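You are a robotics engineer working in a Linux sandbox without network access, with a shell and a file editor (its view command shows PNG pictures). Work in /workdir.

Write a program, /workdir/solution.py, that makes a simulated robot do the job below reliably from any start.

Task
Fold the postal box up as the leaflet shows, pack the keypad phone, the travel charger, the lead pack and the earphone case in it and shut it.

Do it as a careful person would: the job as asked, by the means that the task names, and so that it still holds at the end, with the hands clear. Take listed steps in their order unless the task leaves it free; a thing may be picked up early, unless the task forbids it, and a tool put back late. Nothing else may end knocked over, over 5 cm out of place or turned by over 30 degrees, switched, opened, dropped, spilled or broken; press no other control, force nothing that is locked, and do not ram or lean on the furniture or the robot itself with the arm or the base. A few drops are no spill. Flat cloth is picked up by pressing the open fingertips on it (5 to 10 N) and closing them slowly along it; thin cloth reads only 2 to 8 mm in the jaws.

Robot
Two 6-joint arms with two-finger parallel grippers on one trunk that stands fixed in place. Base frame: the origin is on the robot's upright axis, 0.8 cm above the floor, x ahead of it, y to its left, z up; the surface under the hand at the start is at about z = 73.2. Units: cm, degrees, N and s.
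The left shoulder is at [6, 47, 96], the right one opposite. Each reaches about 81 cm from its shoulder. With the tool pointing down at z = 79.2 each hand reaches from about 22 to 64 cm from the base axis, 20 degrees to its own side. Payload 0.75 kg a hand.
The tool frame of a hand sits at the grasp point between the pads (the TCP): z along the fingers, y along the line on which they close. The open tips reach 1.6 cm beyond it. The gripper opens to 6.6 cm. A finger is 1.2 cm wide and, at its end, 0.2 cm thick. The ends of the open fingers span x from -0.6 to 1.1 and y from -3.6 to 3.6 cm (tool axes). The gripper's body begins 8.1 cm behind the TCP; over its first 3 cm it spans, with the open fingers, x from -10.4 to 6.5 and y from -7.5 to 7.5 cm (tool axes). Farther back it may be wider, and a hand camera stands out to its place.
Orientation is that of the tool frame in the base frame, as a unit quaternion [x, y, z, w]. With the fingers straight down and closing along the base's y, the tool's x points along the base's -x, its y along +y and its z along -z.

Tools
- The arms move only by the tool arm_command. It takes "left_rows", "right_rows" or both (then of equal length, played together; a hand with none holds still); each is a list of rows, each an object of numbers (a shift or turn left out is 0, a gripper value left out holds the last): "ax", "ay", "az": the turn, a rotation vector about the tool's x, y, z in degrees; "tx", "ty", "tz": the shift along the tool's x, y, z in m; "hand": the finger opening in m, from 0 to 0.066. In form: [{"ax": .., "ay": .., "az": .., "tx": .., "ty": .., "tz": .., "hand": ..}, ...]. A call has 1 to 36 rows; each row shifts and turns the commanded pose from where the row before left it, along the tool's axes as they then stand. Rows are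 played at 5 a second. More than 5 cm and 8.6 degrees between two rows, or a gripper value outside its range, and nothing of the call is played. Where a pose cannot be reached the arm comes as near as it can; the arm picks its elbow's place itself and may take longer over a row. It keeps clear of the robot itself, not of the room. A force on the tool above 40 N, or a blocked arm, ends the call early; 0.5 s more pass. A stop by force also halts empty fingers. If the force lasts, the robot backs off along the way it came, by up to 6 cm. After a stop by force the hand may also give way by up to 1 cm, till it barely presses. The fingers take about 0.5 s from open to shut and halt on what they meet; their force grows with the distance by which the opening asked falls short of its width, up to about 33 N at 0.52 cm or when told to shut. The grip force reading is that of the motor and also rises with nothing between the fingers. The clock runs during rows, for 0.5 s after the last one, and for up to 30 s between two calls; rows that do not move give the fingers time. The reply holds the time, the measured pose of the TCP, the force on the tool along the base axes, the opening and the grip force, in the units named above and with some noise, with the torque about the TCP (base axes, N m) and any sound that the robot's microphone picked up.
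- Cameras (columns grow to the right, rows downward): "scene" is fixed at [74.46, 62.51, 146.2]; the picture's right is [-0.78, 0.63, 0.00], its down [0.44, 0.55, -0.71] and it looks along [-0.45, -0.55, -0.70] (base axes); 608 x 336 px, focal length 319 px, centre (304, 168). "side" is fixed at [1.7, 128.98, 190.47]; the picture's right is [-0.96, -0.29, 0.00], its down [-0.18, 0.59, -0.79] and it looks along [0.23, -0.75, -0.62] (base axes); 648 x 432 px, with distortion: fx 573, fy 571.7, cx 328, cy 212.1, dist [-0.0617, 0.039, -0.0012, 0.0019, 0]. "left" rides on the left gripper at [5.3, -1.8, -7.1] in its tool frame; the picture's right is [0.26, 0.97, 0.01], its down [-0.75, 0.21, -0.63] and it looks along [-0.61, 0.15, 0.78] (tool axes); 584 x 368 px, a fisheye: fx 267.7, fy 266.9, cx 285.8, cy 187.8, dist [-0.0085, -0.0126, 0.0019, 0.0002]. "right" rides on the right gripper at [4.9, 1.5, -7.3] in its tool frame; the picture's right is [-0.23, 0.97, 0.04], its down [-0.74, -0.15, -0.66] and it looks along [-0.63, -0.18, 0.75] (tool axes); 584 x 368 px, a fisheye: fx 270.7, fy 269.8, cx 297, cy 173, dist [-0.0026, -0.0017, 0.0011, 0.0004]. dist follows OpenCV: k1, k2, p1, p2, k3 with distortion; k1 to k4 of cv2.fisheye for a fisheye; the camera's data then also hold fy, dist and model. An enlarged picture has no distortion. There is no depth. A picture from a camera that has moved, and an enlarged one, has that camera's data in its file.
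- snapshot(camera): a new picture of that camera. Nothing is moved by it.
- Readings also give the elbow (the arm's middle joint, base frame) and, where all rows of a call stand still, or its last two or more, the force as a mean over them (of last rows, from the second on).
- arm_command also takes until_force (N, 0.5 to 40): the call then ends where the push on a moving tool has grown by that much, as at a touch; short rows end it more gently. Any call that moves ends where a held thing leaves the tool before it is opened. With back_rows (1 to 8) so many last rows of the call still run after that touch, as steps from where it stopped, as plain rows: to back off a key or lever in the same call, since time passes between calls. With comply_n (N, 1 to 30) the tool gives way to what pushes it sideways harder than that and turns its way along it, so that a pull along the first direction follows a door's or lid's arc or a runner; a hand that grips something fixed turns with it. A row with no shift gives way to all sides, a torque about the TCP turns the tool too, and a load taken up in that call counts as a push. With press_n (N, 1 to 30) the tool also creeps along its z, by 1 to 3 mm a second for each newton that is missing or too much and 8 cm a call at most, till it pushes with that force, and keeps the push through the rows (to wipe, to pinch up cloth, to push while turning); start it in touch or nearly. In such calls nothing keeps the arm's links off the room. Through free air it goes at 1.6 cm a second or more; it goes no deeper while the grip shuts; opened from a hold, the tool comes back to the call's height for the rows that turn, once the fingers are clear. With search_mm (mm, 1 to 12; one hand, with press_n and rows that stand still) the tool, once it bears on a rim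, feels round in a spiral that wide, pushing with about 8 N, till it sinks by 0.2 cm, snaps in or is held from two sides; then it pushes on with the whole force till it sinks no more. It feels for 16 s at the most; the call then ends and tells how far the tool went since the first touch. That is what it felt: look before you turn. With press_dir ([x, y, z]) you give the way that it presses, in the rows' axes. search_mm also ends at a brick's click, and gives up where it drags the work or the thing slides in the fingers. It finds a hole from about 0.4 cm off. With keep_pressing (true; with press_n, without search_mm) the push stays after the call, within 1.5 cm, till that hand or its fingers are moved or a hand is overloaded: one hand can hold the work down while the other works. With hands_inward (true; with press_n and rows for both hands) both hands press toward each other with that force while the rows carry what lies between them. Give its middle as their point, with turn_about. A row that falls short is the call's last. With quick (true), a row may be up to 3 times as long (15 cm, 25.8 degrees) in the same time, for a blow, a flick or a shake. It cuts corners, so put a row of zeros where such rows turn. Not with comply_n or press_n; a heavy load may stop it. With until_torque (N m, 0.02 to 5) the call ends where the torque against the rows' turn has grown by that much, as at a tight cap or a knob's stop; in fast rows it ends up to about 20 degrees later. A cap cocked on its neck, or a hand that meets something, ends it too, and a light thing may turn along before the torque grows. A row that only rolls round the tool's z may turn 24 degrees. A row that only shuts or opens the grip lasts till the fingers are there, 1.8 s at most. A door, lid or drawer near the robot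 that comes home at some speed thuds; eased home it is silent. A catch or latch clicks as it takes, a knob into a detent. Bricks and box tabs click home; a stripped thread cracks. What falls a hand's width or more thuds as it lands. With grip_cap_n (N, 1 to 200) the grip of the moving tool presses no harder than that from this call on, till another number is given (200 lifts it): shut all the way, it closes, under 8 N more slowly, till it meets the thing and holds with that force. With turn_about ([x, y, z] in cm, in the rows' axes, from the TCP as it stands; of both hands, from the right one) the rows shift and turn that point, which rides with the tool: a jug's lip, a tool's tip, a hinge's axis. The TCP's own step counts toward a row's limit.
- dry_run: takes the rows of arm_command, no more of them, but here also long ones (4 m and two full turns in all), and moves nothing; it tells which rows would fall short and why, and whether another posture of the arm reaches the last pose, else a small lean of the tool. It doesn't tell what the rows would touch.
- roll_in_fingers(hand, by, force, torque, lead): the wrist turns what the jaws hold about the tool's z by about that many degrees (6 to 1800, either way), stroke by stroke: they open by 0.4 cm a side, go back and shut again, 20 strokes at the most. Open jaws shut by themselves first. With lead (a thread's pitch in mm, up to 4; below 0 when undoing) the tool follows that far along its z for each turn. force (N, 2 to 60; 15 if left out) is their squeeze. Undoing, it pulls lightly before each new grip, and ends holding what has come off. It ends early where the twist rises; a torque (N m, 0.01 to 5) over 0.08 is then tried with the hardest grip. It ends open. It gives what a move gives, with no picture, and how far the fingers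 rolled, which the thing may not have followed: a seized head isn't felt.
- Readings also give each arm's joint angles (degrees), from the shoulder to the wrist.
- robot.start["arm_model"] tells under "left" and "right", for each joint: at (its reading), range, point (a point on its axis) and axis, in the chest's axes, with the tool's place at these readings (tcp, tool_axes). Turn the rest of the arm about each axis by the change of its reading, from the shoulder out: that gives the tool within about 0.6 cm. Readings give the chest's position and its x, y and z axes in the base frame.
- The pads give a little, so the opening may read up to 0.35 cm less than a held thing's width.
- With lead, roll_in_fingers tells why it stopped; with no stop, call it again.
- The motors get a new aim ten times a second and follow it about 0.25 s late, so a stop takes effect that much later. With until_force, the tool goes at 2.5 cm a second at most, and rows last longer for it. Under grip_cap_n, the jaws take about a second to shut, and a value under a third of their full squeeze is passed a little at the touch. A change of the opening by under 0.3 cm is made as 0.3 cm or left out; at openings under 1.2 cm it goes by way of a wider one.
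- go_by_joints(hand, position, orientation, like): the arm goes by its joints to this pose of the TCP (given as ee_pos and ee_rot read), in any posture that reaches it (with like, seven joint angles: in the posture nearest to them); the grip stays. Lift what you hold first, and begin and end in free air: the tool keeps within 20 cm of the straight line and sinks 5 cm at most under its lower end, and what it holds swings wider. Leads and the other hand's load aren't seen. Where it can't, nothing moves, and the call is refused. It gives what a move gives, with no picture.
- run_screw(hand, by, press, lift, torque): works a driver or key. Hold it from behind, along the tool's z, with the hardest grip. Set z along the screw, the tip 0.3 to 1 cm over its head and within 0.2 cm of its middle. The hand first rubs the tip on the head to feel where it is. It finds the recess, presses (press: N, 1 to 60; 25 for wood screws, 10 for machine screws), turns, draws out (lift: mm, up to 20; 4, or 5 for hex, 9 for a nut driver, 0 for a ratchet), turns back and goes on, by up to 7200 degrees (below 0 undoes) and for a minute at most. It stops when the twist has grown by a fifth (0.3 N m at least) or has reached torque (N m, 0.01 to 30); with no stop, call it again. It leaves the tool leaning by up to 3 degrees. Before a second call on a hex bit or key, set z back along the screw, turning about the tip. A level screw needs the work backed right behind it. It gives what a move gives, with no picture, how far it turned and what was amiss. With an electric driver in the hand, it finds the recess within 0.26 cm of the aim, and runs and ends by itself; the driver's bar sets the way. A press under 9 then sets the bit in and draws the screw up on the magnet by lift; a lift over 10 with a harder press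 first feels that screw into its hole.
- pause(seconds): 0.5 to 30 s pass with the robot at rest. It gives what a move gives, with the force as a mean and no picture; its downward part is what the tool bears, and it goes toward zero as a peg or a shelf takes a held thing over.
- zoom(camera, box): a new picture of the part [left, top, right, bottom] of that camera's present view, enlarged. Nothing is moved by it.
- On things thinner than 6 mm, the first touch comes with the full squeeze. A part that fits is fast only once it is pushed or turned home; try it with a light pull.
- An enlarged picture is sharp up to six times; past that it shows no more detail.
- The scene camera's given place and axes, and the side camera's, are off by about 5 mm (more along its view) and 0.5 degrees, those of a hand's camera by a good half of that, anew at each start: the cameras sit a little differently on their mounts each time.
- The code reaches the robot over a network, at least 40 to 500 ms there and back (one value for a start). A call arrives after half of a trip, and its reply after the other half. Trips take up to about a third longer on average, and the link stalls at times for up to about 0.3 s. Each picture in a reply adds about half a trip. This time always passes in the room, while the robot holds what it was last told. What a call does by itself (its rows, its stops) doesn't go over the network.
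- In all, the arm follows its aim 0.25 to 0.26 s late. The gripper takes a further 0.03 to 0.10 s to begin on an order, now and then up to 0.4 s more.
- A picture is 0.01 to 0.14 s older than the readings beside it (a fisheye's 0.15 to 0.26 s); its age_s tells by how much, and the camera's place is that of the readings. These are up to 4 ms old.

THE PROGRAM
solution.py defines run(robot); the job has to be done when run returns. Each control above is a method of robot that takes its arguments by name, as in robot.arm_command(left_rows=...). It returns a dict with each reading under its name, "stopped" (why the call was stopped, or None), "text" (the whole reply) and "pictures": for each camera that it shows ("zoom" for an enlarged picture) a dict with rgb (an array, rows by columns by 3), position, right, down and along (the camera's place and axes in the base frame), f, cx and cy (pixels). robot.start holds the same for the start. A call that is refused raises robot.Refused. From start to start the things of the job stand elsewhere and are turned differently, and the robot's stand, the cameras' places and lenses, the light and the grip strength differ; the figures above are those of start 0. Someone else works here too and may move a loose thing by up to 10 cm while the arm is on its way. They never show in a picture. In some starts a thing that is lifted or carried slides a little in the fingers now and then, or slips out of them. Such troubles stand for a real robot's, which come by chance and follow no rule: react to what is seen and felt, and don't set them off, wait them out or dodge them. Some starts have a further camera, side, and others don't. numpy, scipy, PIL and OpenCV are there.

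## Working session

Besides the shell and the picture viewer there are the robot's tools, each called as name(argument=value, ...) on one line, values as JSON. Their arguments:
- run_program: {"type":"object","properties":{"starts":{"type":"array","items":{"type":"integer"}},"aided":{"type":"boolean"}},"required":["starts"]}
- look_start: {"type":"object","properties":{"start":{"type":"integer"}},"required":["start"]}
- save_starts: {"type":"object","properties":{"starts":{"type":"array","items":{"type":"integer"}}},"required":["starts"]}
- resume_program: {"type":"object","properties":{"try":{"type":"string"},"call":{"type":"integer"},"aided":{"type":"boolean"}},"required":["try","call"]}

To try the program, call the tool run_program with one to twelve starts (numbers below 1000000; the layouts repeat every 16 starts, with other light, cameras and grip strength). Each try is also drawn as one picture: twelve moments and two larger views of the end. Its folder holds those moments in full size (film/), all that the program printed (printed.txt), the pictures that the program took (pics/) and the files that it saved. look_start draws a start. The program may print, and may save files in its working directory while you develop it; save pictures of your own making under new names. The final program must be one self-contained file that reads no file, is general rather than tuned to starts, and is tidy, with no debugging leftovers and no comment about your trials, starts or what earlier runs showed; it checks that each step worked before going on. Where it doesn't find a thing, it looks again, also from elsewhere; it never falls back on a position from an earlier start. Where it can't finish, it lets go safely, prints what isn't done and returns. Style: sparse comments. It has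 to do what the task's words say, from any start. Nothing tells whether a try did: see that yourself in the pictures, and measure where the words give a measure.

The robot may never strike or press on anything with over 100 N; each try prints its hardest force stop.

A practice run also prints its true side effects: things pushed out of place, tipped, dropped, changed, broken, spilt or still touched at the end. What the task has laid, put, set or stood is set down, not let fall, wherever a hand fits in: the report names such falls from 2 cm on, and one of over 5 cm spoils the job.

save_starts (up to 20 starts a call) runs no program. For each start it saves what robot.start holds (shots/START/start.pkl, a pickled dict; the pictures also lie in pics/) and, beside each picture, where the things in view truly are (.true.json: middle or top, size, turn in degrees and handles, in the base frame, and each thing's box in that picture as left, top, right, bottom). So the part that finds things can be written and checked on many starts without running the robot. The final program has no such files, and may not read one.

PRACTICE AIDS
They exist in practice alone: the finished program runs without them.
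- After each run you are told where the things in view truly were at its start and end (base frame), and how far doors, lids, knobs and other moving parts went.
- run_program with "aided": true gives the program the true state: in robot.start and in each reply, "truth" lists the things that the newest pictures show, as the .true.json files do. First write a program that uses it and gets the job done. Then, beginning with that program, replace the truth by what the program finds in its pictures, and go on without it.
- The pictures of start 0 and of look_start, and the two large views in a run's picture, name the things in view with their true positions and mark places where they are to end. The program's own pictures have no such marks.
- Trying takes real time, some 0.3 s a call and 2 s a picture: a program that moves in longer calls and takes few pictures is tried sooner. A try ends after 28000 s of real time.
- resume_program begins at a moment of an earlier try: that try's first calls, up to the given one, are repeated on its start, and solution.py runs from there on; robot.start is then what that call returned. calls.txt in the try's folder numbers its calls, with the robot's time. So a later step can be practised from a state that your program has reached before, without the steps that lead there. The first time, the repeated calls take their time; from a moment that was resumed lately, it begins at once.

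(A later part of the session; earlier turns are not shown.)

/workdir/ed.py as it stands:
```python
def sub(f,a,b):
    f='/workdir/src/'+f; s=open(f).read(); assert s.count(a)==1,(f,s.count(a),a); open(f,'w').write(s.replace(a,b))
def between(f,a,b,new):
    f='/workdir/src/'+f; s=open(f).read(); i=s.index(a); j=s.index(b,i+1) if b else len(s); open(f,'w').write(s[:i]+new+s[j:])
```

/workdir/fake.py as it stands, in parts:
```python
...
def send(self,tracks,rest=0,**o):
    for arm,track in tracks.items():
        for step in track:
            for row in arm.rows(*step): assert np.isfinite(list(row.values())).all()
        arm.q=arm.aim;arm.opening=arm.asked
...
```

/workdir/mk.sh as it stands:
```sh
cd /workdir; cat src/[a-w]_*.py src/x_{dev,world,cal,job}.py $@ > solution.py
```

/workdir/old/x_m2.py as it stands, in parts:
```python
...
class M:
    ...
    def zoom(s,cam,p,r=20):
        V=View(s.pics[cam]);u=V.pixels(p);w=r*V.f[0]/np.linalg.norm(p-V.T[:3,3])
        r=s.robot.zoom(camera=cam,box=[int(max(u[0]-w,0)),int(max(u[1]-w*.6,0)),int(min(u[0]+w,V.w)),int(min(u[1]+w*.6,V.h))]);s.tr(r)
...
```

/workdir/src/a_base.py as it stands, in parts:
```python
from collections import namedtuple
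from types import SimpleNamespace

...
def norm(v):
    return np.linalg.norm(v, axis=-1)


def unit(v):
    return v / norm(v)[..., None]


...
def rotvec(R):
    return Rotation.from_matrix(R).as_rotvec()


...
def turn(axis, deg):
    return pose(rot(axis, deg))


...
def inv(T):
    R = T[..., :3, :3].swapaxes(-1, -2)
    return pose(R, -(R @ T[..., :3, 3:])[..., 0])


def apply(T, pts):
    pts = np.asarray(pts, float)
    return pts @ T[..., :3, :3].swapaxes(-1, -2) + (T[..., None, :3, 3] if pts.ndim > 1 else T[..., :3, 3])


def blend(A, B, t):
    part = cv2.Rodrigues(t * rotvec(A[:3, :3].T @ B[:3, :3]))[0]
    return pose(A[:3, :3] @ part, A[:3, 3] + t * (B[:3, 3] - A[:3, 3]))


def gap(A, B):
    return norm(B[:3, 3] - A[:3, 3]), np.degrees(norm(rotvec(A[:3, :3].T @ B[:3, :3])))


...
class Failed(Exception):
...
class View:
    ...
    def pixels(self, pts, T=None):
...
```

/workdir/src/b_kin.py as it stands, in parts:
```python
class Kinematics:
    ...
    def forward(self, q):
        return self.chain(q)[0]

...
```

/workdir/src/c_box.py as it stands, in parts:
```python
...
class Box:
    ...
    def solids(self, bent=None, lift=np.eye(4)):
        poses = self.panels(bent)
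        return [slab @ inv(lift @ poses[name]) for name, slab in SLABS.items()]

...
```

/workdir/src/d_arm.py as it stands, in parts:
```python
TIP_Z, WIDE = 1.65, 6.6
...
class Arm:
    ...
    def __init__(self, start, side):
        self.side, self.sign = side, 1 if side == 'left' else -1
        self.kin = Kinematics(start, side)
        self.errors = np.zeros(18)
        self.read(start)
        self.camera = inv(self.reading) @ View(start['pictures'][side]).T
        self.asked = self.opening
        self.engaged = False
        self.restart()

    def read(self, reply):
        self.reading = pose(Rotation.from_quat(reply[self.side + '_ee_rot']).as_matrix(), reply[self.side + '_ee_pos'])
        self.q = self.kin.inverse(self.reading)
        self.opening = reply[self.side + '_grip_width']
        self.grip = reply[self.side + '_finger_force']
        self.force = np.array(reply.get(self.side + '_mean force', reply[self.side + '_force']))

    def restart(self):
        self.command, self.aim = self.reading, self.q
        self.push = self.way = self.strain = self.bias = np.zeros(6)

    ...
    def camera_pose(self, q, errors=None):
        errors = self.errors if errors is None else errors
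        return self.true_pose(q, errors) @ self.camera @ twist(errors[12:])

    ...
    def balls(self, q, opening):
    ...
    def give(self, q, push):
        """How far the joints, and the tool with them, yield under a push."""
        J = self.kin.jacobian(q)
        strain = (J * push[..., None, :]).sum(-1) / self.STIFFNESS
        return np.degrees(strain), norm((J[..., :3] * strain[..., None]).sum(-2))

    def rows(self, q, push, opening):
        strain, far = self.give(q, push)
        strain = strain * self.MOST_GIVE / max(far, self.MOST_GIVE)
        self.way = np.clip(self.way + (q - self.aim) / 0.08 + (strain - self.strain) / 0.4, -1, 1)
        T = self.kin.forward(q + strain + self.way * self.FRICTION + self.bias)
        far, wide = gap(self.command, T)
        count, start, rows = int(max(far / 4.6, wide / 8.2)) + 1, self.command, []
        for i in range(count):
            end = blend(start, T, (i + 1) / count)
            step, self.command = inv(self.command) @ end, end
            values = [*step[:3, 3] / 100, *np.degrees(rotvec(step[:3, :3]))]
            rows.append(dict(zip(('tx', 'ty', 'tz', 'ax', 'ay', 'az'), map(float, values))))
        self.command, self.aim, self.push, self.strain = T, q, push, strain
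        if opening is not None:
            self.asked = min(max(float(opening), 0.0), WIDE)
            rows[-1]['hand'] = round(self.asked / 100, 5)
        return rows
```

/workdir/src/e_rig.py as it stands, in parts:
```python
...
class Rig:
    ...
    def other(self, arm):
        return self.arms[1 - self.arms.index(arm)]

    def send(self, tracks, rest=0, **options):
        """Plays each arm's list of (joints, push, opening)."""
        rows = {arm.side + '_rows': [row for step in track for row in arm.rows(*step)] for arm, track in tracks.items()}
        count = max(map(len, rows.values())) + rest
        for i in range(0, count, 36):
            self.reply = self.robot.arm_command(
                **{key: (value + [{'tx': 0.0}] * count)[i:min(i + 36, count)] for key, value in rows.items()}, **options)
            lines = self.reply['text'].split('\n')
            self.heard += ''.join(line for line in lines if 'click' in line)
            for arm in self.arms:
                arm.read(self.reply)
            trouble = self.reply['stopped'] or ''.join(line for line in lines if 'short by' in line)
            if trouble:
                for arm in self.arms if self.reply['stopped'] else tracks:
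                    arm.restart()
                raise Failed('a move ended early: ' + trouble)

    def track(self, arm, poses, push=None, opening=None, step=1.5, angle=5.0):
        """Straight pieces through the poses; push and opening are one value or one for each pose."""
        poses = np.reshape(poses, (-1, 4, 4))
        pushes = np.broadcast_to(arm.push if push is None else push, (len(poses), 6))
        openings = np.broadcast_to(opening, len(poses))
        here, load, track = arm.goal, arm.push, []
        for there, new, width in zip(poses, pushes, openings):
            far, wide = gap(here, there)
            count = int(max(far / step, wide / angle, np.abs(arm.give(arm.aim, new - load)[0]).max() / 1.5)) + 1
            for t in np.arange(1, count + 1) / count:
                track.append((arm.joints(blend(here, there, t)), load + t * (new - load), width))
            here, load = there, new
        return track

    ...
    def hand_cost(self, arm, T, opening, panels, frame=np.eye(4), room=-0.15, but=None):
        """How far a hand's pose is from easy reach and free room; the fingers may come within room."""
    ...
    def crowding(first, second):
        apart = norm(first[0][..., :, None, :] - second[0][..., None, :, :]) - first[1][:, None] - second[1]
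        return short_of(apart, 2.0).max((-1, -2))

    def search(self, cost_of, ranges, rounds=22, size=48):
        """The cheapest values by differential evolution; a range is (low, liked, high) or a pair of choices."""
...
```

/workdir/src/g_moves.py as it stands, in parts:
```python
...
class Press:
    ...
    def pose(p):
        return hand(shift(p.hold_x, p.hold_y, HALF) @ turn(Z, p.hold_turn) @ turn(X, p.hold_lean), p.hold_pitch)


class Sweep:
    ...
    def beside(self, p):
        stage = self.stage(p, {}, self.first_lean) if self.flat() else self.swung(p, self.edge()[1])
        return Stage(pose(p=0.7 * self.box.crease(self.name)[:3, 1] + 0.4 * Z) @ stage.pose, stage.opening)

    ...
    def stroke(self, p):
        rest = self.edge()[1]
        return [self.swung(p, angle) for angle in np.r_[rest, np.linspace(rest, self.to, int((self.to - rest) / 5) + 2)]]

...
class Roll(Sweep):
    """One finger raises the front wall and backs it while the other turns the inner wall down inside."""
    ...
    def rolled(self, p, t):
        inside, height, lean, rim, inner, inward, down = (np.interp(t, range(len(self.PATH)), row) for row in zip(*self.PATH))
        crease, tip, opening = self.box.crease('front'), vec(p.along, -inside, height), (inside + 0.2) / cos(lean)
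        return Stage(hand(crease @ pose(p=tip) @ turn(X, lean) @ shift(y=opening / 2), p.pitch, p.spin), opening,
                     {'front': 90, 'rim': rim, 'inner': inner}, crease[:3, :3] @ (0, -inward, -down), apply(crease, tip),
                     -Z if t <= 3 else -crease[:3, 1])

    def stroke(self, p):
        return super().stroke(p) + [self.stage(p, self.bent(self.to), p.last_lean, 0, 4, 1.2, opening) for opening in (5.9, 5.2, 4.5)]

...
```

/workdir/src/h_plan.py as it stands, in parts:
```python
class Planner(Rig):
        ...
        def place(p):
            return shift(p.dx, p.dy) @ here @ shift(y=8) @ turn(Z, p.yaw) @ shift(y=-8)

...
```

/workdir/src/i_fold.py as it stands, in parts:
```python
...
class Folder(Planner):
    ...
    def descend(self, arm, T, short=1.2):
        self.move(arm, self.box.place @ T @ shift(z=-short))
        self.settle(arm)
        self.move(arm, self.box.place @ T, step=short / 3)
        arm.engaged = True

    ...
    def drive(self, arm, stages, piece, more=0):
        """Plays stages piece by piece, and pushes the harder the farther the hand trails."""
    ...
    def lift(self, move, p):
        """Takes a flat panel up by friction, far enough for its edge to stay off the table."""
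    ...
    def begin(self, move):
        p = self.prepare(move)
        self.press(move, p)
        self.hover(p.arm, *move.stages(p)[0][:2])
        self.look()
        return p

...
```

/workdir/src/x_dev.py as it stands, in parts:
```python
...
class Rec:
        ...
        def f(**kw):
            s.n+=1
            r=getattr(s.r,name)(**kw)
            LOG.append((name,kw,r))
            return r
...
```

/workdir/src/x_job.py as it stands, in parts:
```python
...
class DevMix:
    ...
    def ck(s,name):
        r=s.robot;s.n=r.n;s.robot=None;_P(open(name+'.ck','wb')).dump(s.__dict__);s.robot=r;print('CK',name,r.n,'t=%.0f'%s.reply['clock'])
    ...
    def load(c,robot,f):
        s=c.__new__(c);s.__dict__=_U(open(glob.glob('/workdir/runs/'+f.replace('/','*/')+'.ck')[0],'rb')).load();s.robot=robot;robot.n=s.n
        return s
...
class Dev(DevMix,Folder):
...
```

```bash
cd /workdir/src; cat i_fold.py x_dev.py x_world.py x_job.py mk.sh; cat /tmp/m.py; head -c 600 x_cal.py
```

```text
FREE = np.zeros(6)


class Folder(Planner):
    """Carries out the moves on the box."""

    def hover(self, arm, T, opening):
        self.travel(arm, self.box.place @ T @ shift(z=-7), opening)

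    def descend(self, arm, T, short=1.2):
        self.move(arm, self.box.place @ T @ shift(z=-short))
        self.settle(arm)
        self.move(arm, self.box.place @ T, step=short / 3)
        arm.engaged = True

    def withdraw(self, arm, opening=None):
        if not arm.engaged:
            return
        if arm.push.any():
            self.move(arm, arm.goal, FREE)
        if opening is not None:
            self.jaws(arm, opening, grip_cap_n=200)
        self.move(arm, arm.goal @ shift(z=[-1.5, -7]), step=1.6)
        arm.engaged, arm.bias = False, FREE

    def press(self, move, p):
        arm, T = self.other(p.arm), move.hold.pose(p)
        self.hover(arm, T, 0)
        self.descend(arm, T)
        self.move(arm, arm.goal, wrench(-move.hold.force * Z, TIP_Z * arm.goal[:3, 2]))
        return arm

    def play(self, arm, stages, jaws=True, more=0, rest=0, step=0.7, angle=5.0):
        """Plays stages while the other hand takes up what the table's friction cannot; returns how far it trails."""
        place, holder = self.box.place, self.other(arm)
        poses = place @ [stage.pose for stage in stages]
        points = [apply(T, TIP_Z * Z) if stage.point is None else apply(place, stage.point) for stage, T in zip(stages, poses)]
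        forces = np.array([stage.push + more * stage.way for stage in stages]) @ place[:3, :3].T
        tracks = {arm: self.track(arm, poses, wrench(forces, points - poses[:, :3, 3]),
                                  [stage.opening for stage in stages] if jaws else None, step, angle)}
        if holder.engaged:
            level = np.array([push[:3] * (1, 1, 0) for _, push, _ in tracks[arm]])
            forces = holder.push[2] * Z - level * (1 - 2.5 / np.maximum(norm(level), 2.5))[:, None]
            tracks[holder] = [(holder.aim, push, None) for push in wrench(forces, TIP_Z * holder.goal[:3, 2])]
        self.send(tracks, rest)
        self.note(arm, stages[-1], more)
        return (points[-1] - apply(arm.pose @ inv(arm.goal), points[-1])) @ place[:3, :3]

    def drive(self, arm, stages, piece, more=0):
        """Plays stages piece by piece, and pushes the harder the farther the hand trails."""
        for i in list(range(0, len(stages), piece)) + [-1, -1]:
            part = stages[i:][:piece]
            miss = self.play(arm, part, more=more)
            lag, way = miss @ part[-1].way, self.box.place[:3, :3] @ part[-1].way
            if part[-1] is stages[-1] and lag < 0.15:
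                break
            more = np.clip(more + 0.7 * lag / arm.give(arm.aim, wrench(way))[1], -4, 14)
        return miss

    def prepare(self, move):
        p = self.stance(move)
        if p.fault > 0.6:
            self.carry(self.place_for(move)[0])
            p = self.stance(move)
        return p

    def lift(self, move, p):
        """Takes a flat panel up by friction, far enough for its edge to stay off the table."""
        arm = p.arm
        for thrust in move.thrust * np.array([1, 1.2, 1.4, 1, 1.6]):
            if not move.flat():
                return
            self.descend(arm, move.beside(p).pose)
            flat = move.stage(p, {}, move.first_lean, 0, -6)
            self.play(arm, [flat._replace(pose=shift(z=-0.4) @ move.beside(p).pose), move.stage(p, {}, move.first_lean, thrust, -6),
                            move.stage(p, {}, p.lean, thrust, -1)], step=0.3, angle=3)
            stages = [move.lifted(p, t * move.top, thrust * min(1.5 - t, 1)) for t in np.linspace(0, 1, 16)]
            self.drive(arm, stages, 4)
            self.play(arm, [stages[8], move.beside(p)], step=0.4)
            self.look()
        raise Failed(f'the {move.name} does not come up')

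    def swing(self, move, p):
        if move.beside(p).opening != p.arm.asked:
            self.withdraw(p.arm)
            self.hover(p.arm, *move.beside(p)[:2])
        self.descend(p.arm, move.beside(p).pose)
        self.drive(p.arm, move.stroke(p), 4)
        sets = {name: max(set_after(angle), self.box.angles[name]) for name, angle in move.bent(move.to).items()}
        self.box.angles.update(sets)
        back = [move.swung(p, angle) for angle in np.linspace(move.to, move.edge()[1] - 15, 9)[1:]]
        self.play(p.arm, back, step=1.5)
        self.withdraw(p.arm)

    def begin(self, move):
        p = self.prepare(move)
        self.press(move, p)
        self.hover(p.arm, *move.stages(p)[0][:2])
        self.look()
        return p

    def end(self, p):
        self.withdraw(p.arm)
        self.withdraw(self.other(p.arm))
        self.look()

    def sweep(self, move):
        p = self.begin(move)
        self.lift(move, p)
        self.swing(move, p)
        self.end(p)

    def roll(self, move):
        p = self.begin(move)
        self.lift(move, p)
        self.descend(p.arm, move.beside(p).pose)
        self.drive(p.arm, move.stroke(p), 5)
        self.drive(p.arm, [move.rolled(p, t) for t in np.linspace(0, 3, 9)], 3)
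        self.drive(p.arm, [move.rolled(p, t) for t in np.linspace(3, 4, 6)], 2)
        self.jaws(p.arm, 0, rest=3)
        self.note(p.arm, move.rolled(p, 4))
        self.withdraw(p.arm, 3.0)
        self.end(p)

    def take(self, arm, T):
        self.hover(arm, T, 4.0)
        self.look()
        self.descend(arm, T, 3.5)
        self.jaws(arm, 0)

    def tuck(self, move):
        p = self.begin(move)
        stages = move.stroke(p)
        self.descend(p.arm, stages[0].pose)
        self.drive(p.arm, stages[1:], 5)
        self.play(p.arm, [move.stage(p, angle)._replace(push=np.zeros(3)) for angle in (140, 110, 80)], step=1.5)
        self.end(p)

    def carry(self, target):
        handles = [name for name in ('side+', 'side-', 'front', 'wing+', 'wing-') if self.box.angles[name] > 70]
        moves = [Carry(self.box, name, target) for name in handles]
        move, p = min(((move, self.stance(move)) for move in moves), key=lambda pair: pair[1].score)
        stages = move.stages(p)
        self.take(p.arm, stages[0].pose)
        self.play(p.arm, stages, False, step=1.2, angle=3)
        self.withdraw(p.arm, 4.0)
        self.look()
import pickle
LOG=[]
class Rec:
    def __init__(s,robot):
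        s.r=robot; s.start=robot.start; s.Refused=robot.Refused; s.n=0
        LOG.append(('start',{},robot.start))
    def __getattr__(s,name):
        def f(**kw):
            s.n+=1
            r=getattr(s.r,name)(**kw)
            LOG.append((name,kw,r))
            return r
        return f
    def save(s):
        pickle.dump(LOG,open('log.pkl','wb'))
def Tof(r,side):
    return pose(Rotation.from_quat(r[side+'_ee_rot']).as_matrix(),r[side+'_ee_pos'])
import json, glob
_LEAF=[((181,78),(325,104)),((581,82),(725,84)),((1019,90),(1163,104)),((1504,93),(1640,55)),((162,418),(308,400)),((594,360),(738,374)),((997,392),(1133,345)),((1506,358),(1650,364)),((221,634),(366,635)),((581,678),(724,686)),((1030,678),(1177,665)),((1487,646),(1630,674)),((176,941),(320,942)),((664,940),(809,944)),((1054,928),(1191,966)),((1494,946),(1637,920))]
_EDGE=[((35,219),(442,224)),((520,250),(884,192)),((900,262),(1290,212)),((1380,237),(1768,218)),((50,555),(442,530)),((490,522),(884,484)),((930,555),(1320,463)),((1380,476),(1768,530)),((43,751),(442,797)),((490,835),(884,778)),((915,836),(1326,758)),((1380,800),(1768,836)),((45,1075),(440,1077)),((500,1091),(884,1065)),((935,1075),(1326,1090)),((1370,1104),(1768,1070))]
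def _xy(p,s): return np.array([90-(p[1]-289*(s//4))/3.4,65-(p[0]-442*(s%4))/3.4])
def _quad(pp,s,deep,inset=0):
    a,b=_xy(pp[0],s),_xy(pp[1],s);d=unit(b-a);n=np.array([-d[1],d[0]])
    return np.array([a+inset*n,b+inset*n,b+(deep-inset)*n,a+(deep-inset)*n])
def world(rig,s):
    b=json.load(open('/workdir/boxposes.json'))[str(s)];s%=16
    rig.box=Box(pose(rot(Z,np.degrees(b[3])),b[:3]));rig.table=b[2]-.14
    rig.top=_quad(_EDGE[s],s,65)
    rig.fixtures=[prism(_quad(_LEAF[s],s,19.3,i),0,rig.table+h) for i,h in ((0,8),(2.9,17),(6,26.5))]
import io, time, traceback
def show(p): return ' '.join(f'{k.replace("hold_","h")}={v:.1f}' if k!='arm' else v.side for k,v in vars(p).items())
def tname(k):
    n=k.replace('postal box ','').replace('lid ','').replace('wall top','rim').replace(' wall','')
    if n.startswith('left '): n=n[5:]+'-'
    if n.startswith('right '): n=n[6:]+'+'
    return n
class _P(pickle.Pickler):
    def persistent_id(s,o):
        if isinstance(o,type) and globals().get(o.__name__) is o and o.__module__==Rec.__module__: return o.__name__
class _U(pickle.Unpickler):
    def persistent_load(s,n): return globals()[n]
class DevMix:
    verbose=1;watch=()
    def ck(s,name):
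        r=s.robot;s.n=r.n;s.robot=None;_P(open(name+'.ck','wb')).dump(s.__dict__);s.robot=r;print('CK',name,r.n,'t=%.0f'%s.reply['clock'])
    @classmethod
    def load(c,robot,f):
        s=c.__new__(c);s.__dict__=_U(open(glob.glob('/workdir/runs/'+f.replace('/','*/')+'.ck')[0],'rb')).load();s.robot=robot;robot.n=s.n
        return s
    def stance(s,move):
        p=super().stance(move);print(' plan',type(move).__name__,getattr(move,'name',''),show(p));return p
    def tangles(s,r):
        return {tname(t['name']):t['now'] for t in r.get('truth',[]) if 'now' in t and t['name'].startswith('postal')}
    def note(s,arm,stage,more=0):
        A=s.tangles(s.reply);e=s.box.place[:3,:3].T@(arm.pose[:3,3]-arm.goal[:3,3])
        b=[t for t in s.reply.get('truth',[]) if t['name']=='postal box']
        bb=' box %s %s %s'%((b[0]['centre']-s.box.place[:3,3]).round(1),round(wrap(b[0]['yaw']-heading(s.box.place))),b[0]['tilt']) if b else ''
        if s.verbose: print('   ',' '.join('%.0f/%.0f'%(v,A.get(k,np.nan)) for k,v in (stage.bent or {}).items()),'|',' '.join('%.0f'%A.get(k,np.nan) for k in s.watch),'e',e.round(1),'w',arm.opening,'m%.1f'%more,bb if s.verbose>1 else '',s.heard)
        s.heard=''
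class Dev(DevMix,Folder):
    def zoomat(s,p,r,cam='scene'):
        V=s.cams[cam];p=apply(s.box.place,p);u=V.pixels(p);w=r*V.f[0]/norm(p-V.T[:3,3])
        s.reply=dict(s.reply,truth=s.robot.zoom(camera=cam,box=[int(max(u[0]-w,0)),int(max(u[1]-w*.7,0)),int(min(u[0]+w,V.w)),int(min(u[1]+w*.7,V.h))])['truth'])
    def look(s):
        s.zoomat(*s.focus)
        r=s.reply;A=s.tangles(r);s.box.angles.update(A);P=[];Q=[];yaw=None
        for t in r['truth']:
            n=tname(t['name'])
            if n in ('side+','side-','front','back','lid','flap','rim','inner'): P.append(s.box.crease(n)[:3,3]);Q.append(t['pivot'])
            if t['name']=='postal box': P.append((0,0,0));Q.append(t['centre']);yaw=t['yaw']
        yaw=heading(s.box.place) if yaw is None else yaw
        x=least_squares(lambda x:np.r_[(apply(pose(rot(Z,x[2]),(x[0],x[1],0)),P)-Q)[:,:2].ravel(),(x[2]-yaw)*.01],[*Q[0][:2],yaw]).x
        s.box.place=pose(rot(Z,x[2]),(x[0],x[1],s.box.place[2,3]))
        print('  look',x.round(1),' '.join('%s=%.0f'%kv for kv in A.items() if abs(kv[1])>1))
def fresh(robot,st):
    J=Dev(robot);world(J,st);J.cams={k:View(v) for k,v in robot.start['pictures'].items()};J.focus=((0,-6,0),16)
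    for a in J.arms: a.errors=np.array(CAL[st,a.side])
    return J
def run(robot):
    import sys
    robot=Rec(robot);so=sys.stdout;sys.stdout=open('dev.txt','w')
    try: main(robot)
    except Exception: traceback.print_exc(limit=-2,file=so)
    finally: robot.save();sys.stdout.close();sys.stdout=so
base=Press((-7,0,7),(-6,0,6));lid=Press((-7,0,7),(16,21.7,27))
def main(robot):
    J=Dev.load(robot,'045/c');J.watch=('side+','side-','front ear+','front ear-')
    J.roll(Roll(J.box,base));J.ck('d')
CAL={(12, 'left'): [0.12651, -0.26467, -0.00448, -0.0008, -0.00153, -0.00057, 0.13581, 0.24641, -0.16618, -0.49828, 0.54536, -0.68307, -0.16982, 0.21976, -0.01491, -0.00207, -0.00302, -0.00179], (12, 'right'): [0.53076, -0.1911, 0.05766, 0.00095, -0.00261, 0.00029, 0.06955, 0.1536, 0.14612, -0.1584, 1.26543, 0.00828, -0.27429, -0.09272, -0.52204, 0.00151, -0.00372, -0.00254], (6, 'left'): [0.46623, 0.02803, -0.18389, -0.00399, 0.01006, 0.00209, -0.51953, -0.37763, -0.35425, 2.2354, 1.60172, 1.57278, -0.02514, 0.26676, -0.63874, -0.00055, -0.00305, -0.00343], (6, 'right'): [0.14425, -0.31181, -cat: mk.sh: No such file or directory
```

```bash
cd /workdir; ls; cat mk.sh ed.py fake.py lg.py /tmp/q.py mont.py; ls runs | tail -8; cat runs/046*/dev.txt; tail -5 runs/046*/calls.txt
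```

```text
boxposes.json
ed.py
fake.py
geo.py
lg.py
mk.sh
mont.py
old
pics
runs
shots
solution.py
src
start0
cd /workdir; cat src/[a-w]_*.py src/x_{dev,world,cal,job}.py $@ > solution.py
def sub(f,a,b):
    f='/workdir/src/'+f; s=open(f).read(); assert s.count(a)==1,(f,s.count(a),a); open(f,'w').write(s.replace(a,b))
def between(f,a,b,new):
    f='/workdir/src/'+f; s=open(f).read(); i=s.index(a); j=s.index(b,i+1) if b else len(s); open(f,'w').write(s[:i]+new+s[j:])
# offline smoke test: python fake.py START  (ideal arms, no contacts)
import sys,pickle,os,numpy as np,traceback
os.makedirs('/tmp/fk',exist_ok=True);os.chdir('/tmp/fk')
sys.path.insert(0,'/workdir');import solution as S
class Fake:
    class Refused(Exception): pass
    def __init__(s,st): s.start=pickle.load(open(f'/workdir/shots/{st}/start.pkl','rb'));s.n=0
def send(self,tracks,rest=0,**o):
    for arm,track in tracks.items():
        for step in track:
            for row in arm.rows(*step): assert np.isfinite(list(row.values())).all()
        arm.q=arm.aim;arm.opening=arm.asked
S.Rig.send=send
cnt=[0]
def look(s):
    cnt[0]+=1
    for k,v in getattr(s,'lastbent',{}).items(): s.box.angles[k]=max(s.box.angles[k],S.set_after(v))
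def note(s,arm,stage,more=0):
    b=s.__dict__.setdefault('lastbent',{})
    for k,v in (stage.bent or {}).items(): b[k]=max(b.get(k,0),v)
S.Dev.look=look;S.DevMix.note=note;S.DevMix.ck=lambda s,n:None
try: S.main(Fake(int(sys.argv[1])))
except Exception: traceback.print_exc(limit=-3)
import pickle,numpy as np,sys,glob
L=pickle.load(open(glob.glob(f'/workdir/runs/{sys.argv[1]}*/log.pkl')[0],'rb'))
a,b=int(sys.argv[2]),int(sys.argv[3])
for i,(n,kw,r) in list(enumerate(L))[a:b]:
    if 'right_force' in r: print(i,[k[0]+str(len(v)) for k,v in kw.items() if 'rows' in k],'L',r['left_ee_pos'],r['left_force'],'R',r['right_ee_pos'],r['right_force'],[ (t['centre'],t['yaw']) for t in r.get('truth',[]) if t['name']=='postal box'])
import pickle,glob,sys,numpy as np
L=pickle.load(open(glob.glob(f'/workdir/runs/{sys.argv[1]}*/log.pkl')[0],'rb'))
for i,(n,kw,r) in list(enumerate(L))[int(sys.argv[2]):int(sys.argv[3])]:
    if 'left_force' in r:
        A={t['name'][11:]:t['now'] for t in r.get('truth',[]) if 'now' in t}
        print(i,[k[0]+str(len(v)) for k,v in kw.items() if 'rows' in k],r['left_ee_pos'],r['left_force'],[A.get(k) for k in ('front wall','wall top','inner wall')])
import sys
from PIL import Image, ImageDraw
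def mont(files,out,cols=3,w=None,labels=True):
    ims=[Image.open(f).convert('RGB') for f in files]
    if w: ims=[i.resize((w,int(i.height*w/i.width)),Image.LANCZOS) for i in ims]
    W=max(i.width for i in ims);H=max(i.height for i in ims)
    rows=(len(ims)+cols-1)//cols
    m=Image.new('RGB',(W*cols,H*rows))
    d=ImageDraw.Draw(m)
    for k,i in enumerate(ims):
        m.paste(i,(W*(k%cols),H*(k//cols)))
        if labels: d.text((W*(k%cols)+3,H*(k//cols)+3),files[k].split('/')[-1],fill=(255,255,0))
    m.save(out)
if __name__=='__main__':
    mont(sys.argv[4:],sys.argv[1],int(sys.argv[2]),int(sys.argv[3]) or None)
039_start6
040_start6
041_start6
042_start6
043_start6
044_start6
045_start6
046_start6
 plan Roll front along=1.2 pitch=11.9 lean=-35.1 last_lean=-39.2 spin=0.0 hx=2.3 hy=4.6 hturn=87.2 hlean=6.8 hpitch=12.6 fault=0.0 score=0.2 left
  look [  39.4   -2.8 -167.6] back ear+=85 inner=2 rim=74 side+=91 front=2 front ear-=82 back ear-=84 front ear+=89 side-=89
     | 91 89 89 82 e [ 0.7  0.4 -0.2] w 6.6 m0.0  
    6/7 | 91 89 89 82 e [ 0.6  0.3 -0.1] w 6.6 m0.0  
    13/15 | 91 89 89 82 e [ 0.5  0.4 -0. ] w 6.6 m0.1  
    21/24 | 91 89 89 82 e [0.5 0.4 0.1] w 6.6 m-0.2  
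    28/27 | 91 89 89 82 e [ 0.6  0.3 -0.2] w 6.6 m-0.8  
     | 91 89 89 82 e [ 0.1 -0.1  0.2] w 6.56 m0.0  
  look [  39.4   -2.9 -167.7] inner=1 rim=74 front=10 back ear+=85 front ear-=82 side+=91 front ear+=89 back ear-=84 side-=89
    25/19 | 91 89 89 82 e [-0.2 -0.1 -0.5] w 6.6 m0.0  
    50/50 | 91 86 89 84 e [-0.3  0.2  0. ] w 6.6 m1.1  
    74/80 | 91 85 89 88 e [-0.2  0.5  0.4] w 6.6 m0.7  
    89/91 | 91 86 98 98 e [-0.1  0.5  0.3] w 5.27 m-0.6  
    89/89 | 91 86 90 94 e [-0.1  0.4  0.2] w 4.48 m-1.7  
    90/85 84/87 2/2 | 91 88 89 89 e [-0.1  0.1 -0.1] w 3.72 m0.0  
    90/84 92/94 22/14 | 91 90 90 90 e [-0.2  0.   0.3] w 3.38 m-0.2  
    90/88 92/98 55/49 | 91 90 90 90 e [-0.4  0.1 -0.3] w 3.25 m0.8  
316 551.5 s arm_command
317 552.8 s arm_command
318 554.5 s arm_command
319 557.0 s arm_command
320 558.8 s arm_command
```

```bash
cd /workdir; python - <<'E'
import pickle,glob
L=pickle.load(open(glob.glob('runs/046*/log.pkl')[0],'rb'))
for n,kw,r in L[-2:]:
    print(n,{k:len(v) for k,v in kw.items()}); print(r['text']); print([k for k in r]); print(r['stopped'])
E
```

```text
arm_command {'left_rows': 6, 'right_rows': 6}
clock: 557.0
left_ee_pos: [40.08, 4.23, 78.12]
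left_ee_rot: [-0.09, 0.991, 0.064, -0.078]
left_force: [-9.9, 12.2, 7.9]
left_moment: [-0.26, 0.08, -0.06]
left_grip_width: 3.25
left_finger_force: 2.7
left_joint angles: [50.3, 62.4, 0.0, 41.0, 3.2, 87.8, 60.2]
left_elbow: [24.71, 24.38, 104.61]
right_ee_pos: [37.82, -8.35, 76.61]
right_ee_rot: [0.609, 0.785, 0.108, -0.025]
right_force: [4.3, 6.9, 28.8]
right_moment: [0.28, -0.14, -0.15]
right_grip_width: 0.0
right_finger_force: 25.8
right_joint angles: [49.1, 38.3, 0.0, 92.9, 5.9, 36.6, 120.2]
right_elbow: [21.2, -29.4, 115.81]
left joints allow a turn about the tool's z of: [230.0, -110.0]
right joints allow a turn about the tool's z of: [50.0, -290.0]
chest position: [-0.05, 0.02, 96.01]
chest axes: [[1.0, 0.0, 0.0005], [0.0, 1.0, -0.0002], [-0.0005, 0.0002, 1.0]]
['stopped', 'text', 'clock', 'left_ee_pos', 'left_ee_rot', 'left_force', 'left_moment', 'left_grip_width', 'left_finger_force', 'left_joint angles', 'left_elbow', 'right_ee_pos', 'right_ee_rot', 'right_force', 'right_moment', 'right_grip_width', 'right_finger_force', 'right_joint angles', 'right_elbow', "left joints allow a turn about the tool's z of", "right joints allow a turn about the tool's z of", 'chest position', 'chest axes', 'truth', 'pictures']
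None
arm_command {'left_rows': 2, 'right_rows': 2}
clock: 558.8
left_ee_pos: [40.01, 4.42, 78.07]
left_ee_rot: [-0.092, 0.991, 0.064, -0.08]
left_force: [-6.5, 7.8, 0.2]
left_moment: [-0.21, -0.05, 0.04]
left_grip_width: 2.86
left_finger_force: 3.9
left_joint angles: [50.2, 61.8, 0.0, 42.2, 3.4, 87.2, 60.2]
left_elbow: [24.7, 24.53, 104.9]
right_ee_pos: [37.81, -8.33, 76.63]
right_ee_rot: [0.609, 0.785, 0.107, -0.026]
right_force: [1.2, 2.0, 1.2]
right_moment: [0.03, -0.1, -0.03]
right_grip_width: 0.0
right_finger_force: 25.8
right_joint angles: [49.1, 38.3, 0.0, 92.9, 6.2, 36.7, 120.0]
right_elbow: [21.2, -29.39, 115.9]
left joints allow a turn about the tool's z of: [230.0, -110.0]
right joints allow a turn about the tool's z of: [50.0, -290.0]
chest position: [-0.02, -0.0, 96.01]
chest axes: [[1.0, 0.0, 0.0001], [0.0, 1.0, 0.0], [-0.0001, 0.0, 1.0]]
stopped in row 2 (left hand): the held thing left the tool; the commanded pose is now the measured one
['stopped', 'text', 'clock', 'left_ee_pos', 'left_ee_rot', 'left_force', 'left_moment', 'left_grip_width', 'left_finger_force', 'left_joint angles', 'left_elbow', 'right_ee_pos', 'right_ee_rot', 'right_force', 'right_moment', 'right_grip_width', 'right_finger_force', 'right_joint angles', 'right_elbow', "left joints allow a turn about the tool's z of", "right joints allow a turn about the tool's z of", 'chest position', 'chest axes', 'stopped in row 2 (left hand)', 'truth', 'pictures']
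stopped in row 2 (left hand): the held thing left the tool; the commanded pose is now the measured one
```

```bash
cd /workdir; python - <<'E'
from ed import *
sub('a_base.py','from collections import namedtuple\n','import re\nfrom collections import namedtuple\n')
between('d_arm.py','    def rows(self, q, push, opening):',None,'''    def order(self, q, push, opening):
        """The pose to command so that the joints come to q against their friction and a push."""
        strain, far = self.give(q, push)
        strain = strain * self.MOST_GIVE / max(far, self.MOST_GIVE)
        self.way = np.clip(self.way + (q - self.aim) / 0.08 + (strain - self.strain) / 0.4, -1, 1)
        self.aim, self.push, self.strain = q, push, strain
        if opening is not None:
            self.asked = opening = min(max(float(opening), 0.0), WIDE)
        return self.kin.forward(q + strain + self.way * self.FRICTION + self.bias), opening

    def divided(self, orders):
        here, pieces = self.command, []
        for there, opening in orders:
            far, wide = gap(here, there)
            count = int(max(far / 4.6, wide / 8.2)) + 1
            pieces += [(blend(here, there, i / count), None) for i in range(1, count)] + [(there, opening)]
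            here = there
        return pieces

    def rows(self, orders, count):
        rows = []
        for there, opening in orders[:count]:
            step, self.command = inv(self.command) @ there, there
            values = [*step[:3, 3] / 100, *np.degrees(rotvec(step[:3, :3]))] + ([] if opening is None else [round(opening / 100, 5)])
            rows.append(dict(zip(('tx', 'ty', 'tz', 'ax', 'ay', 'az', 'hand'), map(float, values))))
        return rows + [{'tx': 0.0}] * (count - len(rows))
''')
sub('d_arm.py',"        self.engaged = False\n","        self.engaged, self.load = False, None\n")
between('e_rig.py','    def send(','    def track(','''    def send(self, tracks, rest=0, **options):
        """Plays each arm's list of (joints, push, opening)."""
        orders = {arm: [arm.order(*step) for step in track + track[-1:] * rest] for arm, track in tracks.items()}
        while any(orders.values()):
            orders = {arm: arm.divided(order) for arm, order in orders.items()}
            count = min(max(map(len, orders.values())), 36)
            self.reply = self.robot.arm_command(**{arm.side + '_rows': arm.rows(order, count) for arm, order in orders.items()},
                                                **options)
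            lines, stop = self.reply['text'].split('\\n'), self.reply['stopped']
            self.heard += ''.join(line for line in lines if 'click' in line)
            for arm in self.arms:
                arm.read(self.reply)
            if stop and 'left the tool' in stop and not any(arm.load for arm in self.arms):
                # A wall that folds away from a finger counts as lost, too.
                count = int(re.search(r'\\d+|$', stop)[0] or count)
                for arm in self.arms:
                    orders[arm], arm.command = orders.get(arm, [])[count:] or [(arm.command, arm.asked)], arm.reading
                continue
            trouble = stop or ''.join(line for line in lines if 'short by' in line)
            if trouble:
                for arm in self.arms if stop else orders:
                    arm.restart()
                raise Failed('a move ended early: ' + trouble)
            orders = {arm: order[count:] for arm, order in orders.items()}

''')
s=open('fake.py').read()
s=s.replace("""        for step in track:
            for row in arm.rows(*step): assert np.isfinite(list(row.values())).all()
""","""        o=arm.divided([arm.order(*step) for step in track])
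        for row in arm.rows(o,len(o)): assert np.isfinite(list(row.values())).all()
""");open('fake.py','w').write(s)
sub('x_job.py',"robot.n=s.n\n","robot.n=s.n\n        for a in s.arms: a.__dict__.setdefault('load',None)\n")
E
bash mk.sh /tmp/m.py; python fake.py 6
```

```text
 plan Roll front along=1.2 pitch=11.9 lean=-35.1 last_lean=-39.2 spin=0.0 hx=2.3 hy=4.6 hturn=87.2 hlean=6.8 hpitch=12.6 fault=0.0 score=0.2 left
```

resume_program(try="045", call=289, aided=true)

```text
refused: try: one of 035_start6, 036_start6, 037_start6, 038_start6, 039_start6, 040_start6, 041_start6, 042_start6, 043_start6, 044_start6, 045_start6, 046_start6
```

resume_program(try="045_start6", call=289, aided=true)

```text
start 6: the program ran to its end; ended at 570 s after 40 calls; force stops 0; side effects: none; picture: runs/047_start6/film.png
truly, at the start (base frame, cm): postal box middle [42.6, 4.8, 75.0], turned -170.0 degrees; keypad phone middle [28.9, 32.0, 75.7], turned 128.0 degrees; postal box inside top [42.6, 4.6, 75.1], turned -170.0 degrees; travel charger middle [50.0, 32.9, 75.8], turned 174.0 degrees; lead pack middle [46.4, -41.3, 75.8], turned -123.0 degrees; earphone case middle [38.7, -36.0, 75.8], turned -59.0 degrees; postal box right front ear middle [27.2, 13.6, 75.0], turned to -0.0 degrees (shut 90.0, open 0.0); postal box right lid wing middle [33.9, -19.1, 75.0], turned to 0.0 degrees (shut 90.0, open 0.0); postal box right side middle [29.1, 2.5, 75.0], turned to 0.0 degrees (shut 90.0, open 0.0); postal box right back ear middle [31.0, -8.4, 75.0], turned to 0.0 degrees (shut 90.0, open 0.0); postal box front wall middle [40.7, 15.7, 75.0], turned to -0.0 degrees (shut 90.0, open 0.0); postal box wall top middle [40.2, 18.5, 75.0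], turned to -0.0 degrees (shut 90.0, open 0.0); postal box lid middle [46.2, -16.6, 75.0], turned to 0.0 degrees (shut 90.0, open 0.0); postal box inner wall middle [39.7, 21.2, 75.0], turned to -0.0 degrees (shut 90.0, open 0.0); postal box back wall middle [44.4, -6.2, 75.0], turned to -0.0 degrees (shut 90.0, open 0.0); postal box lid flap middle [48.0, -26.6, 75.0], turned to 0.0 degrees (shut 90.0, open 0.0)
truly, at the end (base frame, cm): postal box middle [39.5, -2.9, 75.0], turned -168.0 degrees; keypad phone middle [28.9, 32.0, 75.7], turned 128.0 degrees; postal box inside top [39.5, -3.0, 75.1], turned -168.0 degrees; travel charger middle [50.0, 32.9, 75.8], turned 174.0 degrees; lead pack middle [46.4, -41.3, 75.8], turned -123.0 degrees; earphone case middle [34.9, -39.3, 75.8], turned -61.0 degrees; postal box inner wall middle [37.6, 6.1, 80.1], turned to 34.7 degrees (shut 90.0, open 0.0); postal box right back ear middle [33.1, -13.0, 77.4], turned to 84.6 degrees (shut 90.0, open 0.0); postal box wall top middle [37.0, 8.5, 79.0], turned to 75.4 degrees (shut 90.0, open 0.0); postal box left front ear middle [45.8, 7.2, 77.5], turned to 86.4 degrees (shut 90.0, open 0.0); postal box front wall middle [37.3, 7.1, 76.9], turned to 50.2 degrees (shut 90.0, open 0.0); postal box back wall middle [41.8, -13.7, 75.0], turned to 0.0 degrees (shut 90.0, open 0.0); postal box right side middle [28.6, -5.2, 77.4], turned to 91.1 degrees (shut 90.0, open 0.0); postal box left back ear middle [49.6, -9.5, 77.5], turned to 83.9 degrees (shut 90.0, open 0.0); postal box left side middle [50.4, -0.5, 77.4], turned to 89.0 degrees (shut 90.0, open 0.0); postal box right front ear middle [29.7, 3.6, 77.4], turned to 88.7 degrees (shut 90.0, open 0.0)
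truly, parts that move: postal box right front ear turns from 90 (shut) to 0 (open) degrees: -0 at the start, -0 to 97.2 on the way, 88.7 at the end; postal box right lid wing turns from 90 (shut) to 0 (open) degrees: 0 at the start, 0 to 0 on the way, 0 at the end; postal box right side turns from 90 (shut) to 0 (open) degrees: 0 at the start, 0 to 91.4 on the way, 91.1 at the end; postal box right back ear turns from 90 (shut) to 0 (open) degrees: 0 at the start, 0 to 84.7 on the way, 84.6 at the end; postal box front wall turns from 90 (shut) to 0 (open) degrees: -0 at the start, -0 to 90.7 on the way, 50.2 at the end; postal box wall top turns from 90 (shut) to 0 (open) degrees: -0 at the start, -0 to 98 on the way, 75.4 at the end; postal box lid turns from 90 (shut) to 0 (open) degrees: 0 at the start, 0 to 0 on the way, 0 at the end; postal box inner wall turns from 90 (shut) to 0 (open) degrees: -0 at the start, -0 to 64.7 on the way, 34.7 at the end
```

```bash
cd /workdir; tail -12 runs/047*/dev.txt; ls runs/047*/pics | tail -3
```

```text
    74/80 | 91 85 89 88 e [-0.1  0.5  0.4] w 6.6 m0.4  
    89/91 | 91 86 97 97 e [0.  0.5 0.5] w 5.19 m-0.9  
    89/88 | 91 86 90 94 e [0.  0.3 0.3] w 4.51 m-2.0  
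    90/85 84/84 2/2 | 91 88 89 89 e [0.  0.1 0.1] w 3.65 m0.0  
    90/84 92/94 22/14 | 91 90 90 90 e [-0.  -0.1  0.3] w 3.32 m0.3  
    90/88 92/98 55/49 | 91 90 90 90 e [-0.1  0.1 -0.5] w 3.35 m1.6  
    90/89 92/98 62/55 | 91 90 90 90 e [-0.   0.1 -0.5] w 2.84 m0.0  
    90/89 91/97 76/61 | 91 90 90 90 e [-0.   0.4 -0.4] w 2.27 m-0.2  
    90/89 90/96 90/63 | 91 90 90 90 e [ 0.   0.7 -0.4] w 2.15 m-0.8  
    90/89 90/96 90/64 | 91 90 90 90 e [ 0.1  0.7 -0.4] w 2.13 m0.0  
  look [  39.5   -2.9 -167.9] inner=35 back ear+=85 rim=75 front ear-=86 front=50 side+=91 back ear-=84 side-=89 front ear+=89
CK d 329 t=569
356_zoom.png
379_zoom.json
379_zoom.png
```

```bash
cd /workdir; cat > /tmp/q.py <<'E'
import pickle,glob,sys,numpy as np
L=pickle.load(open(glob.glob(f'/workdir/runs/{sys.argv[1]}*/log.pkl')[0],'rb'))
s=sys.argv[4] if len(sys.argv)>4 else 'left'
for i,(n,kw,r) in list(enumerate(L))[int(sys.argv[2]):int(sys.argv[3])]:
    if 'left_force' in r:
        A={t['name'][11:]:t['now'] for t in r.get('truth',[]) if 'now' in t}
        print(i,[k[0]+str(len(v)) for k,v in kw.items() if 'rows' in k],r[s+'_ee_pos'],r[s+'_force'],r[s+'_grip_width'],r[s+'_finger_force'],[A.get(k) for k in ('front wall','wall top','inner wall')],(r['stopped'] or '')[:50])
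E
python /tmp/q.py 047 24 40; ls runs/047*/film; tail -14 runs/047*/calls.txt
```

```text
24 ['l5', 'r5'] [39.08, 5.3, 81.71] [-6.1, 11.3, 1.6] 6.6 0.7 [79.6, 74.2, 1.4] 
25 ['l5', 'r5'] [39.07, 4.95, 81.54] [3.9, -0.3, 1.7] 5.19 0.7 [90.7, 71.2, 1.4] 
26 ['l1', 'r1'] [38.94, 5.37, 81.15] [6.2, -3.6, 0.8] 4.51 0.6 [88.5, 71.2, 1.4] 
27 ['l3', 'r3'] [39.14, 5.32, 80.59] [-6.8, 8.5, 3.0] 3.65 0.0 [85.1, 84.3, 1.6] 
28 ['l5', 'r5'] [39.48, 4.96, 80.31] [-8.9, 10.7, 13.1] 3.32 0.0 [84.2, 93.7, 13.6] 
29 ['l6', 'r6'] [39.77, 4.14, 77.96] [-0.8, 1.9, 6.3] 3.35 1.3 [88.5, 97.9, 48.7] 
30 ['l2', 'r2'] [39.72, 4.35, 77.93] [-6.0, 7.6, -1.1] 2.88 4.5 [88.7, 98.0, 54.1] stopped in row 2 (left hand): the held thing left 
31 ['l2', 'r2'] [39.7, 4.37, 77.9] [15.6, -18.6, -4.1] 2.84 3.3 [88.6, 98.0, 54.7] 
32 ['l2', 'r2'] [39.62, 4.57, 77.97] [15.1, -17.3, -4.6] 2.27 17.6 [88.8, 97.4, 61.4] 
33 ['l2', 'r2'] [39.56, 4.64, 78.0] [17.5, -21.1, -6.9] 2.15 30.0 [88.8, 96.2, 63.2] 
34 ['l4'] [39.52, 4.66, 78.0] [16.6, -18.6, -7.0] 2.13 28.5 [88.8, 95.6, 64.0] 
35 ['l1'] [39.5, 4.65, 78.03] [0.9, -3.9, -10.3] 2.12 27.9 [88.8, 95.2, 64.7] 
36 ['l2'] [39.3, 5.0, 78.22] [10.0, -14.7, -6.2] 3.08 2.2 [88.7, 97.4, 60.7] 
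37 ['l5'] [41.04, 4.54, 85.18] [-13.1, 16.6, 0.5] 3.02 0.1 [50.3, 75.4, 34.7] 
38 ['r3'] [41.06, 4.52, 85.22] [-14.9, 15.0, -0.8] 3.02 0.1 [50.2, 75.4, 34.7] 
39 ['r5'] [41.06, 4.52, 85.22] [-13.4, 16.3, -0.4] 3.02 0.1 [50.2, 75.4, 34.7] 
00_505s.png
01_505s.png
02_532s.png
03_532s.png
04_532s.png
05_532s.png
06_560s.png
07_560s.png
08_560s.png
09_560s.png
10_570s.png
11_570s.png
316 551.6 s arm_command
317 553.3 s arm_command
318 555.7 s arm_command
319 557.7 s arm_command
320 558.8 s arm_command
321 559.9 s arm_command
322 561.0 s arm_command
323 562.5 s arm_command
324 563.4 s arm_command
325 564.5 s arm_command
326 566.2 s arm_command
327 567.5 s arm_command
328 569.2 s arm_command
329 569.4 s zoom
```

```bash
cd /workdir; python - <<'E'
import pickle,glob,numpy as np
L=pickle.load(open(glob.glob('runs/047*/log.pkl')[0],'rb'))
r=L[34][2]
for t in r['truth']:
    if t['name'] in('postal box','postal box inner wall','postal box wall top','postal box front wall','postal box left front ear'): print({k:v for k,v in t.items() if k not in('box','boxes')})
E
python mont.py /tmp/b.png 2 700 runs/047*/film/08_560s.png runs/047*/film/09_560s.png
```

```text
{'name': 'postal box', 'centre': [39.3, -3.0, 75.0], 'size': [22.3, 17.3, 0.3], 'yaw': -168.0, 'tilt': 0, 'foot_top_z': [74.8, 75.1]}
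{'name': 'postal box inner wall', 'centre': [37.8, 4.0, 77.6], 'handles': [[37.9, 3.4, 76.1]], 'moves': 'turns', 'axis': [0.98, 0.21, 0.0], 'pivot': [37.6, 4.9, 79.8], 'now': 64.0, 'shut_open': [90.0, 0.0]}
{'name': 'postal box front wall', 'centre': [37.5, 5.5, 77.4], 'moves': 'turns', 'axis': [0.98, 0.21, 0.0], 'pivot': [37.5, 5.5, 75.0], 'now': 88.8, 'shut_open': [90.0, 0.0]}
{'name': 'postal box wall top', 'centre': [37.6, 5.2, 79.9], 'moves': 'turns', 'axis': [0.98, 0.21, 0.0], 'pivot': [37.5, 5.6, 79.9], 'now': 95.6, 'shut_open': [90.0, 0.0]}
{'name': 'postal box left front ear', 'centre': [45.6, 6.9, 77.4], 'handles': [[43.4, 6.4, 76.4]], 'moves': 'turns', 'axis': [0.0, 0.0, 1.0], 'pivot': [48.5, 7.5, 77.5], 'now': 89.6, 'shut_open': [90.0, 0.0]}
```

View /tmp/b.png

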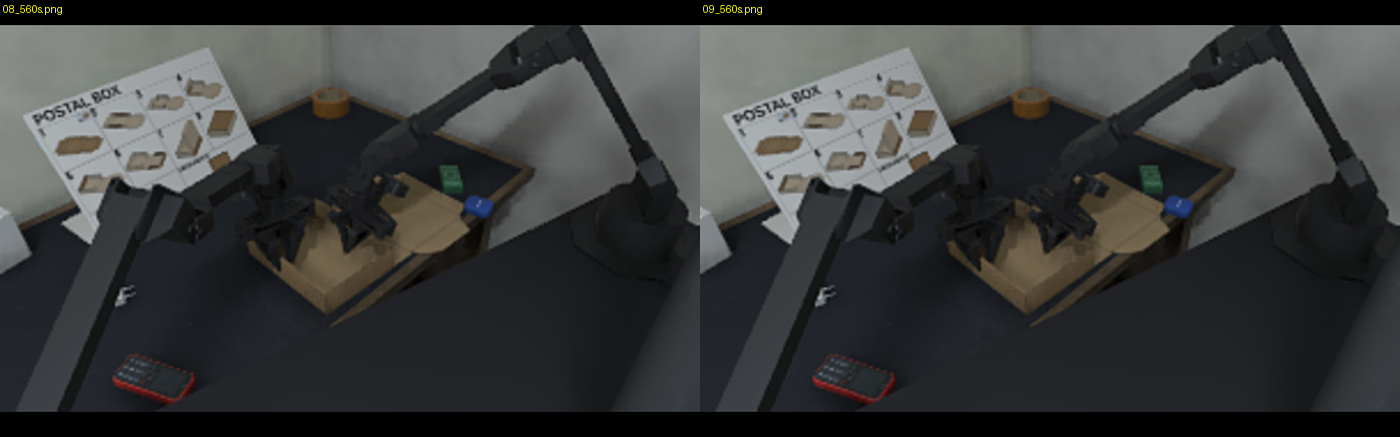

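```bash
cd /workdir; cat > /tmp/m.py <<'E'
def aimcam(J,arm,target,eye,opening=0):
    best=None
    for roll in range(-180,180,15):
        z=unit(np.array(target,float)-eye);x=unit(np.cross(z,Z));C=J.box.place@pose(np.array([x,np.cross(z,x),z]).T,eye)@turn(Z,roll)
        T=C@inv(arm.camera)
        c,q=J.hand_cost(arm,T,opening,J.box.solids(None,J.box.place),room=1);o=J.other(arm)
        c=c+J.crowding(arm.balls(q,opening),o.balls(o.aim,o.opening))+.001*np.abs(q-arm.aim).max()
        if best is None or c<best[0]: best=(c,T)
    return best
def handzoom(J,arm,p,r):
    V=J.cams[arm.side];C=arm.camera_pose(arm.q);p=apply(J.box.place,p);u=V.pixels(p,C);w=r*V.f[0]/norm(p-C[:3,3])
    print('zoom',u,w)
    J.robot.zoom(camera=arm.side,box=[int(np.clip(u[0]-w,0,V.w-50)),int(np.clip(u[1]-w,0,V.h-50)),int(np.clip(u[0]+w,50,V.w)),int(np.clip(u[1]+w,50,V.h))])
def main(robot):
    J=Dev.load(robot,'045/c');J.watch=('side+','side-','front ear+','front ear-')
    move=Roll(J.box,base);J.verbose=0
    p=J.begin(move);J.lift(move,p);J.descend(p.arm,move.beside(p).pose);J.drive(p.arm,move.stroke(p),5)
    J.p=p;J.mv=move;J.ck('a');J.verbose=1
    J.drive(p.arm,[move.rolled(p,t) for t in np.linspace(0,3,9)],3);J.ck('b')
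    J.drive(p.arm,[move.rolled(p,t) for t in np.linspace(3,3.6,4)],2);J.ck('c')
    h=J.other(p.arm);robot.snapshot(camera=h.side);robot.snapshot(camera=p.arm.side)
    handzoom(J,p.arm,(6.17,-6.5,0),4);handzoom(J,p.arm,(-6.17,-6.5,0),4);handzoom(J,h,(6.17,-6.5,0),4)
E
bash mk.sh /tmp/m.py
```

```text
(no output)
```

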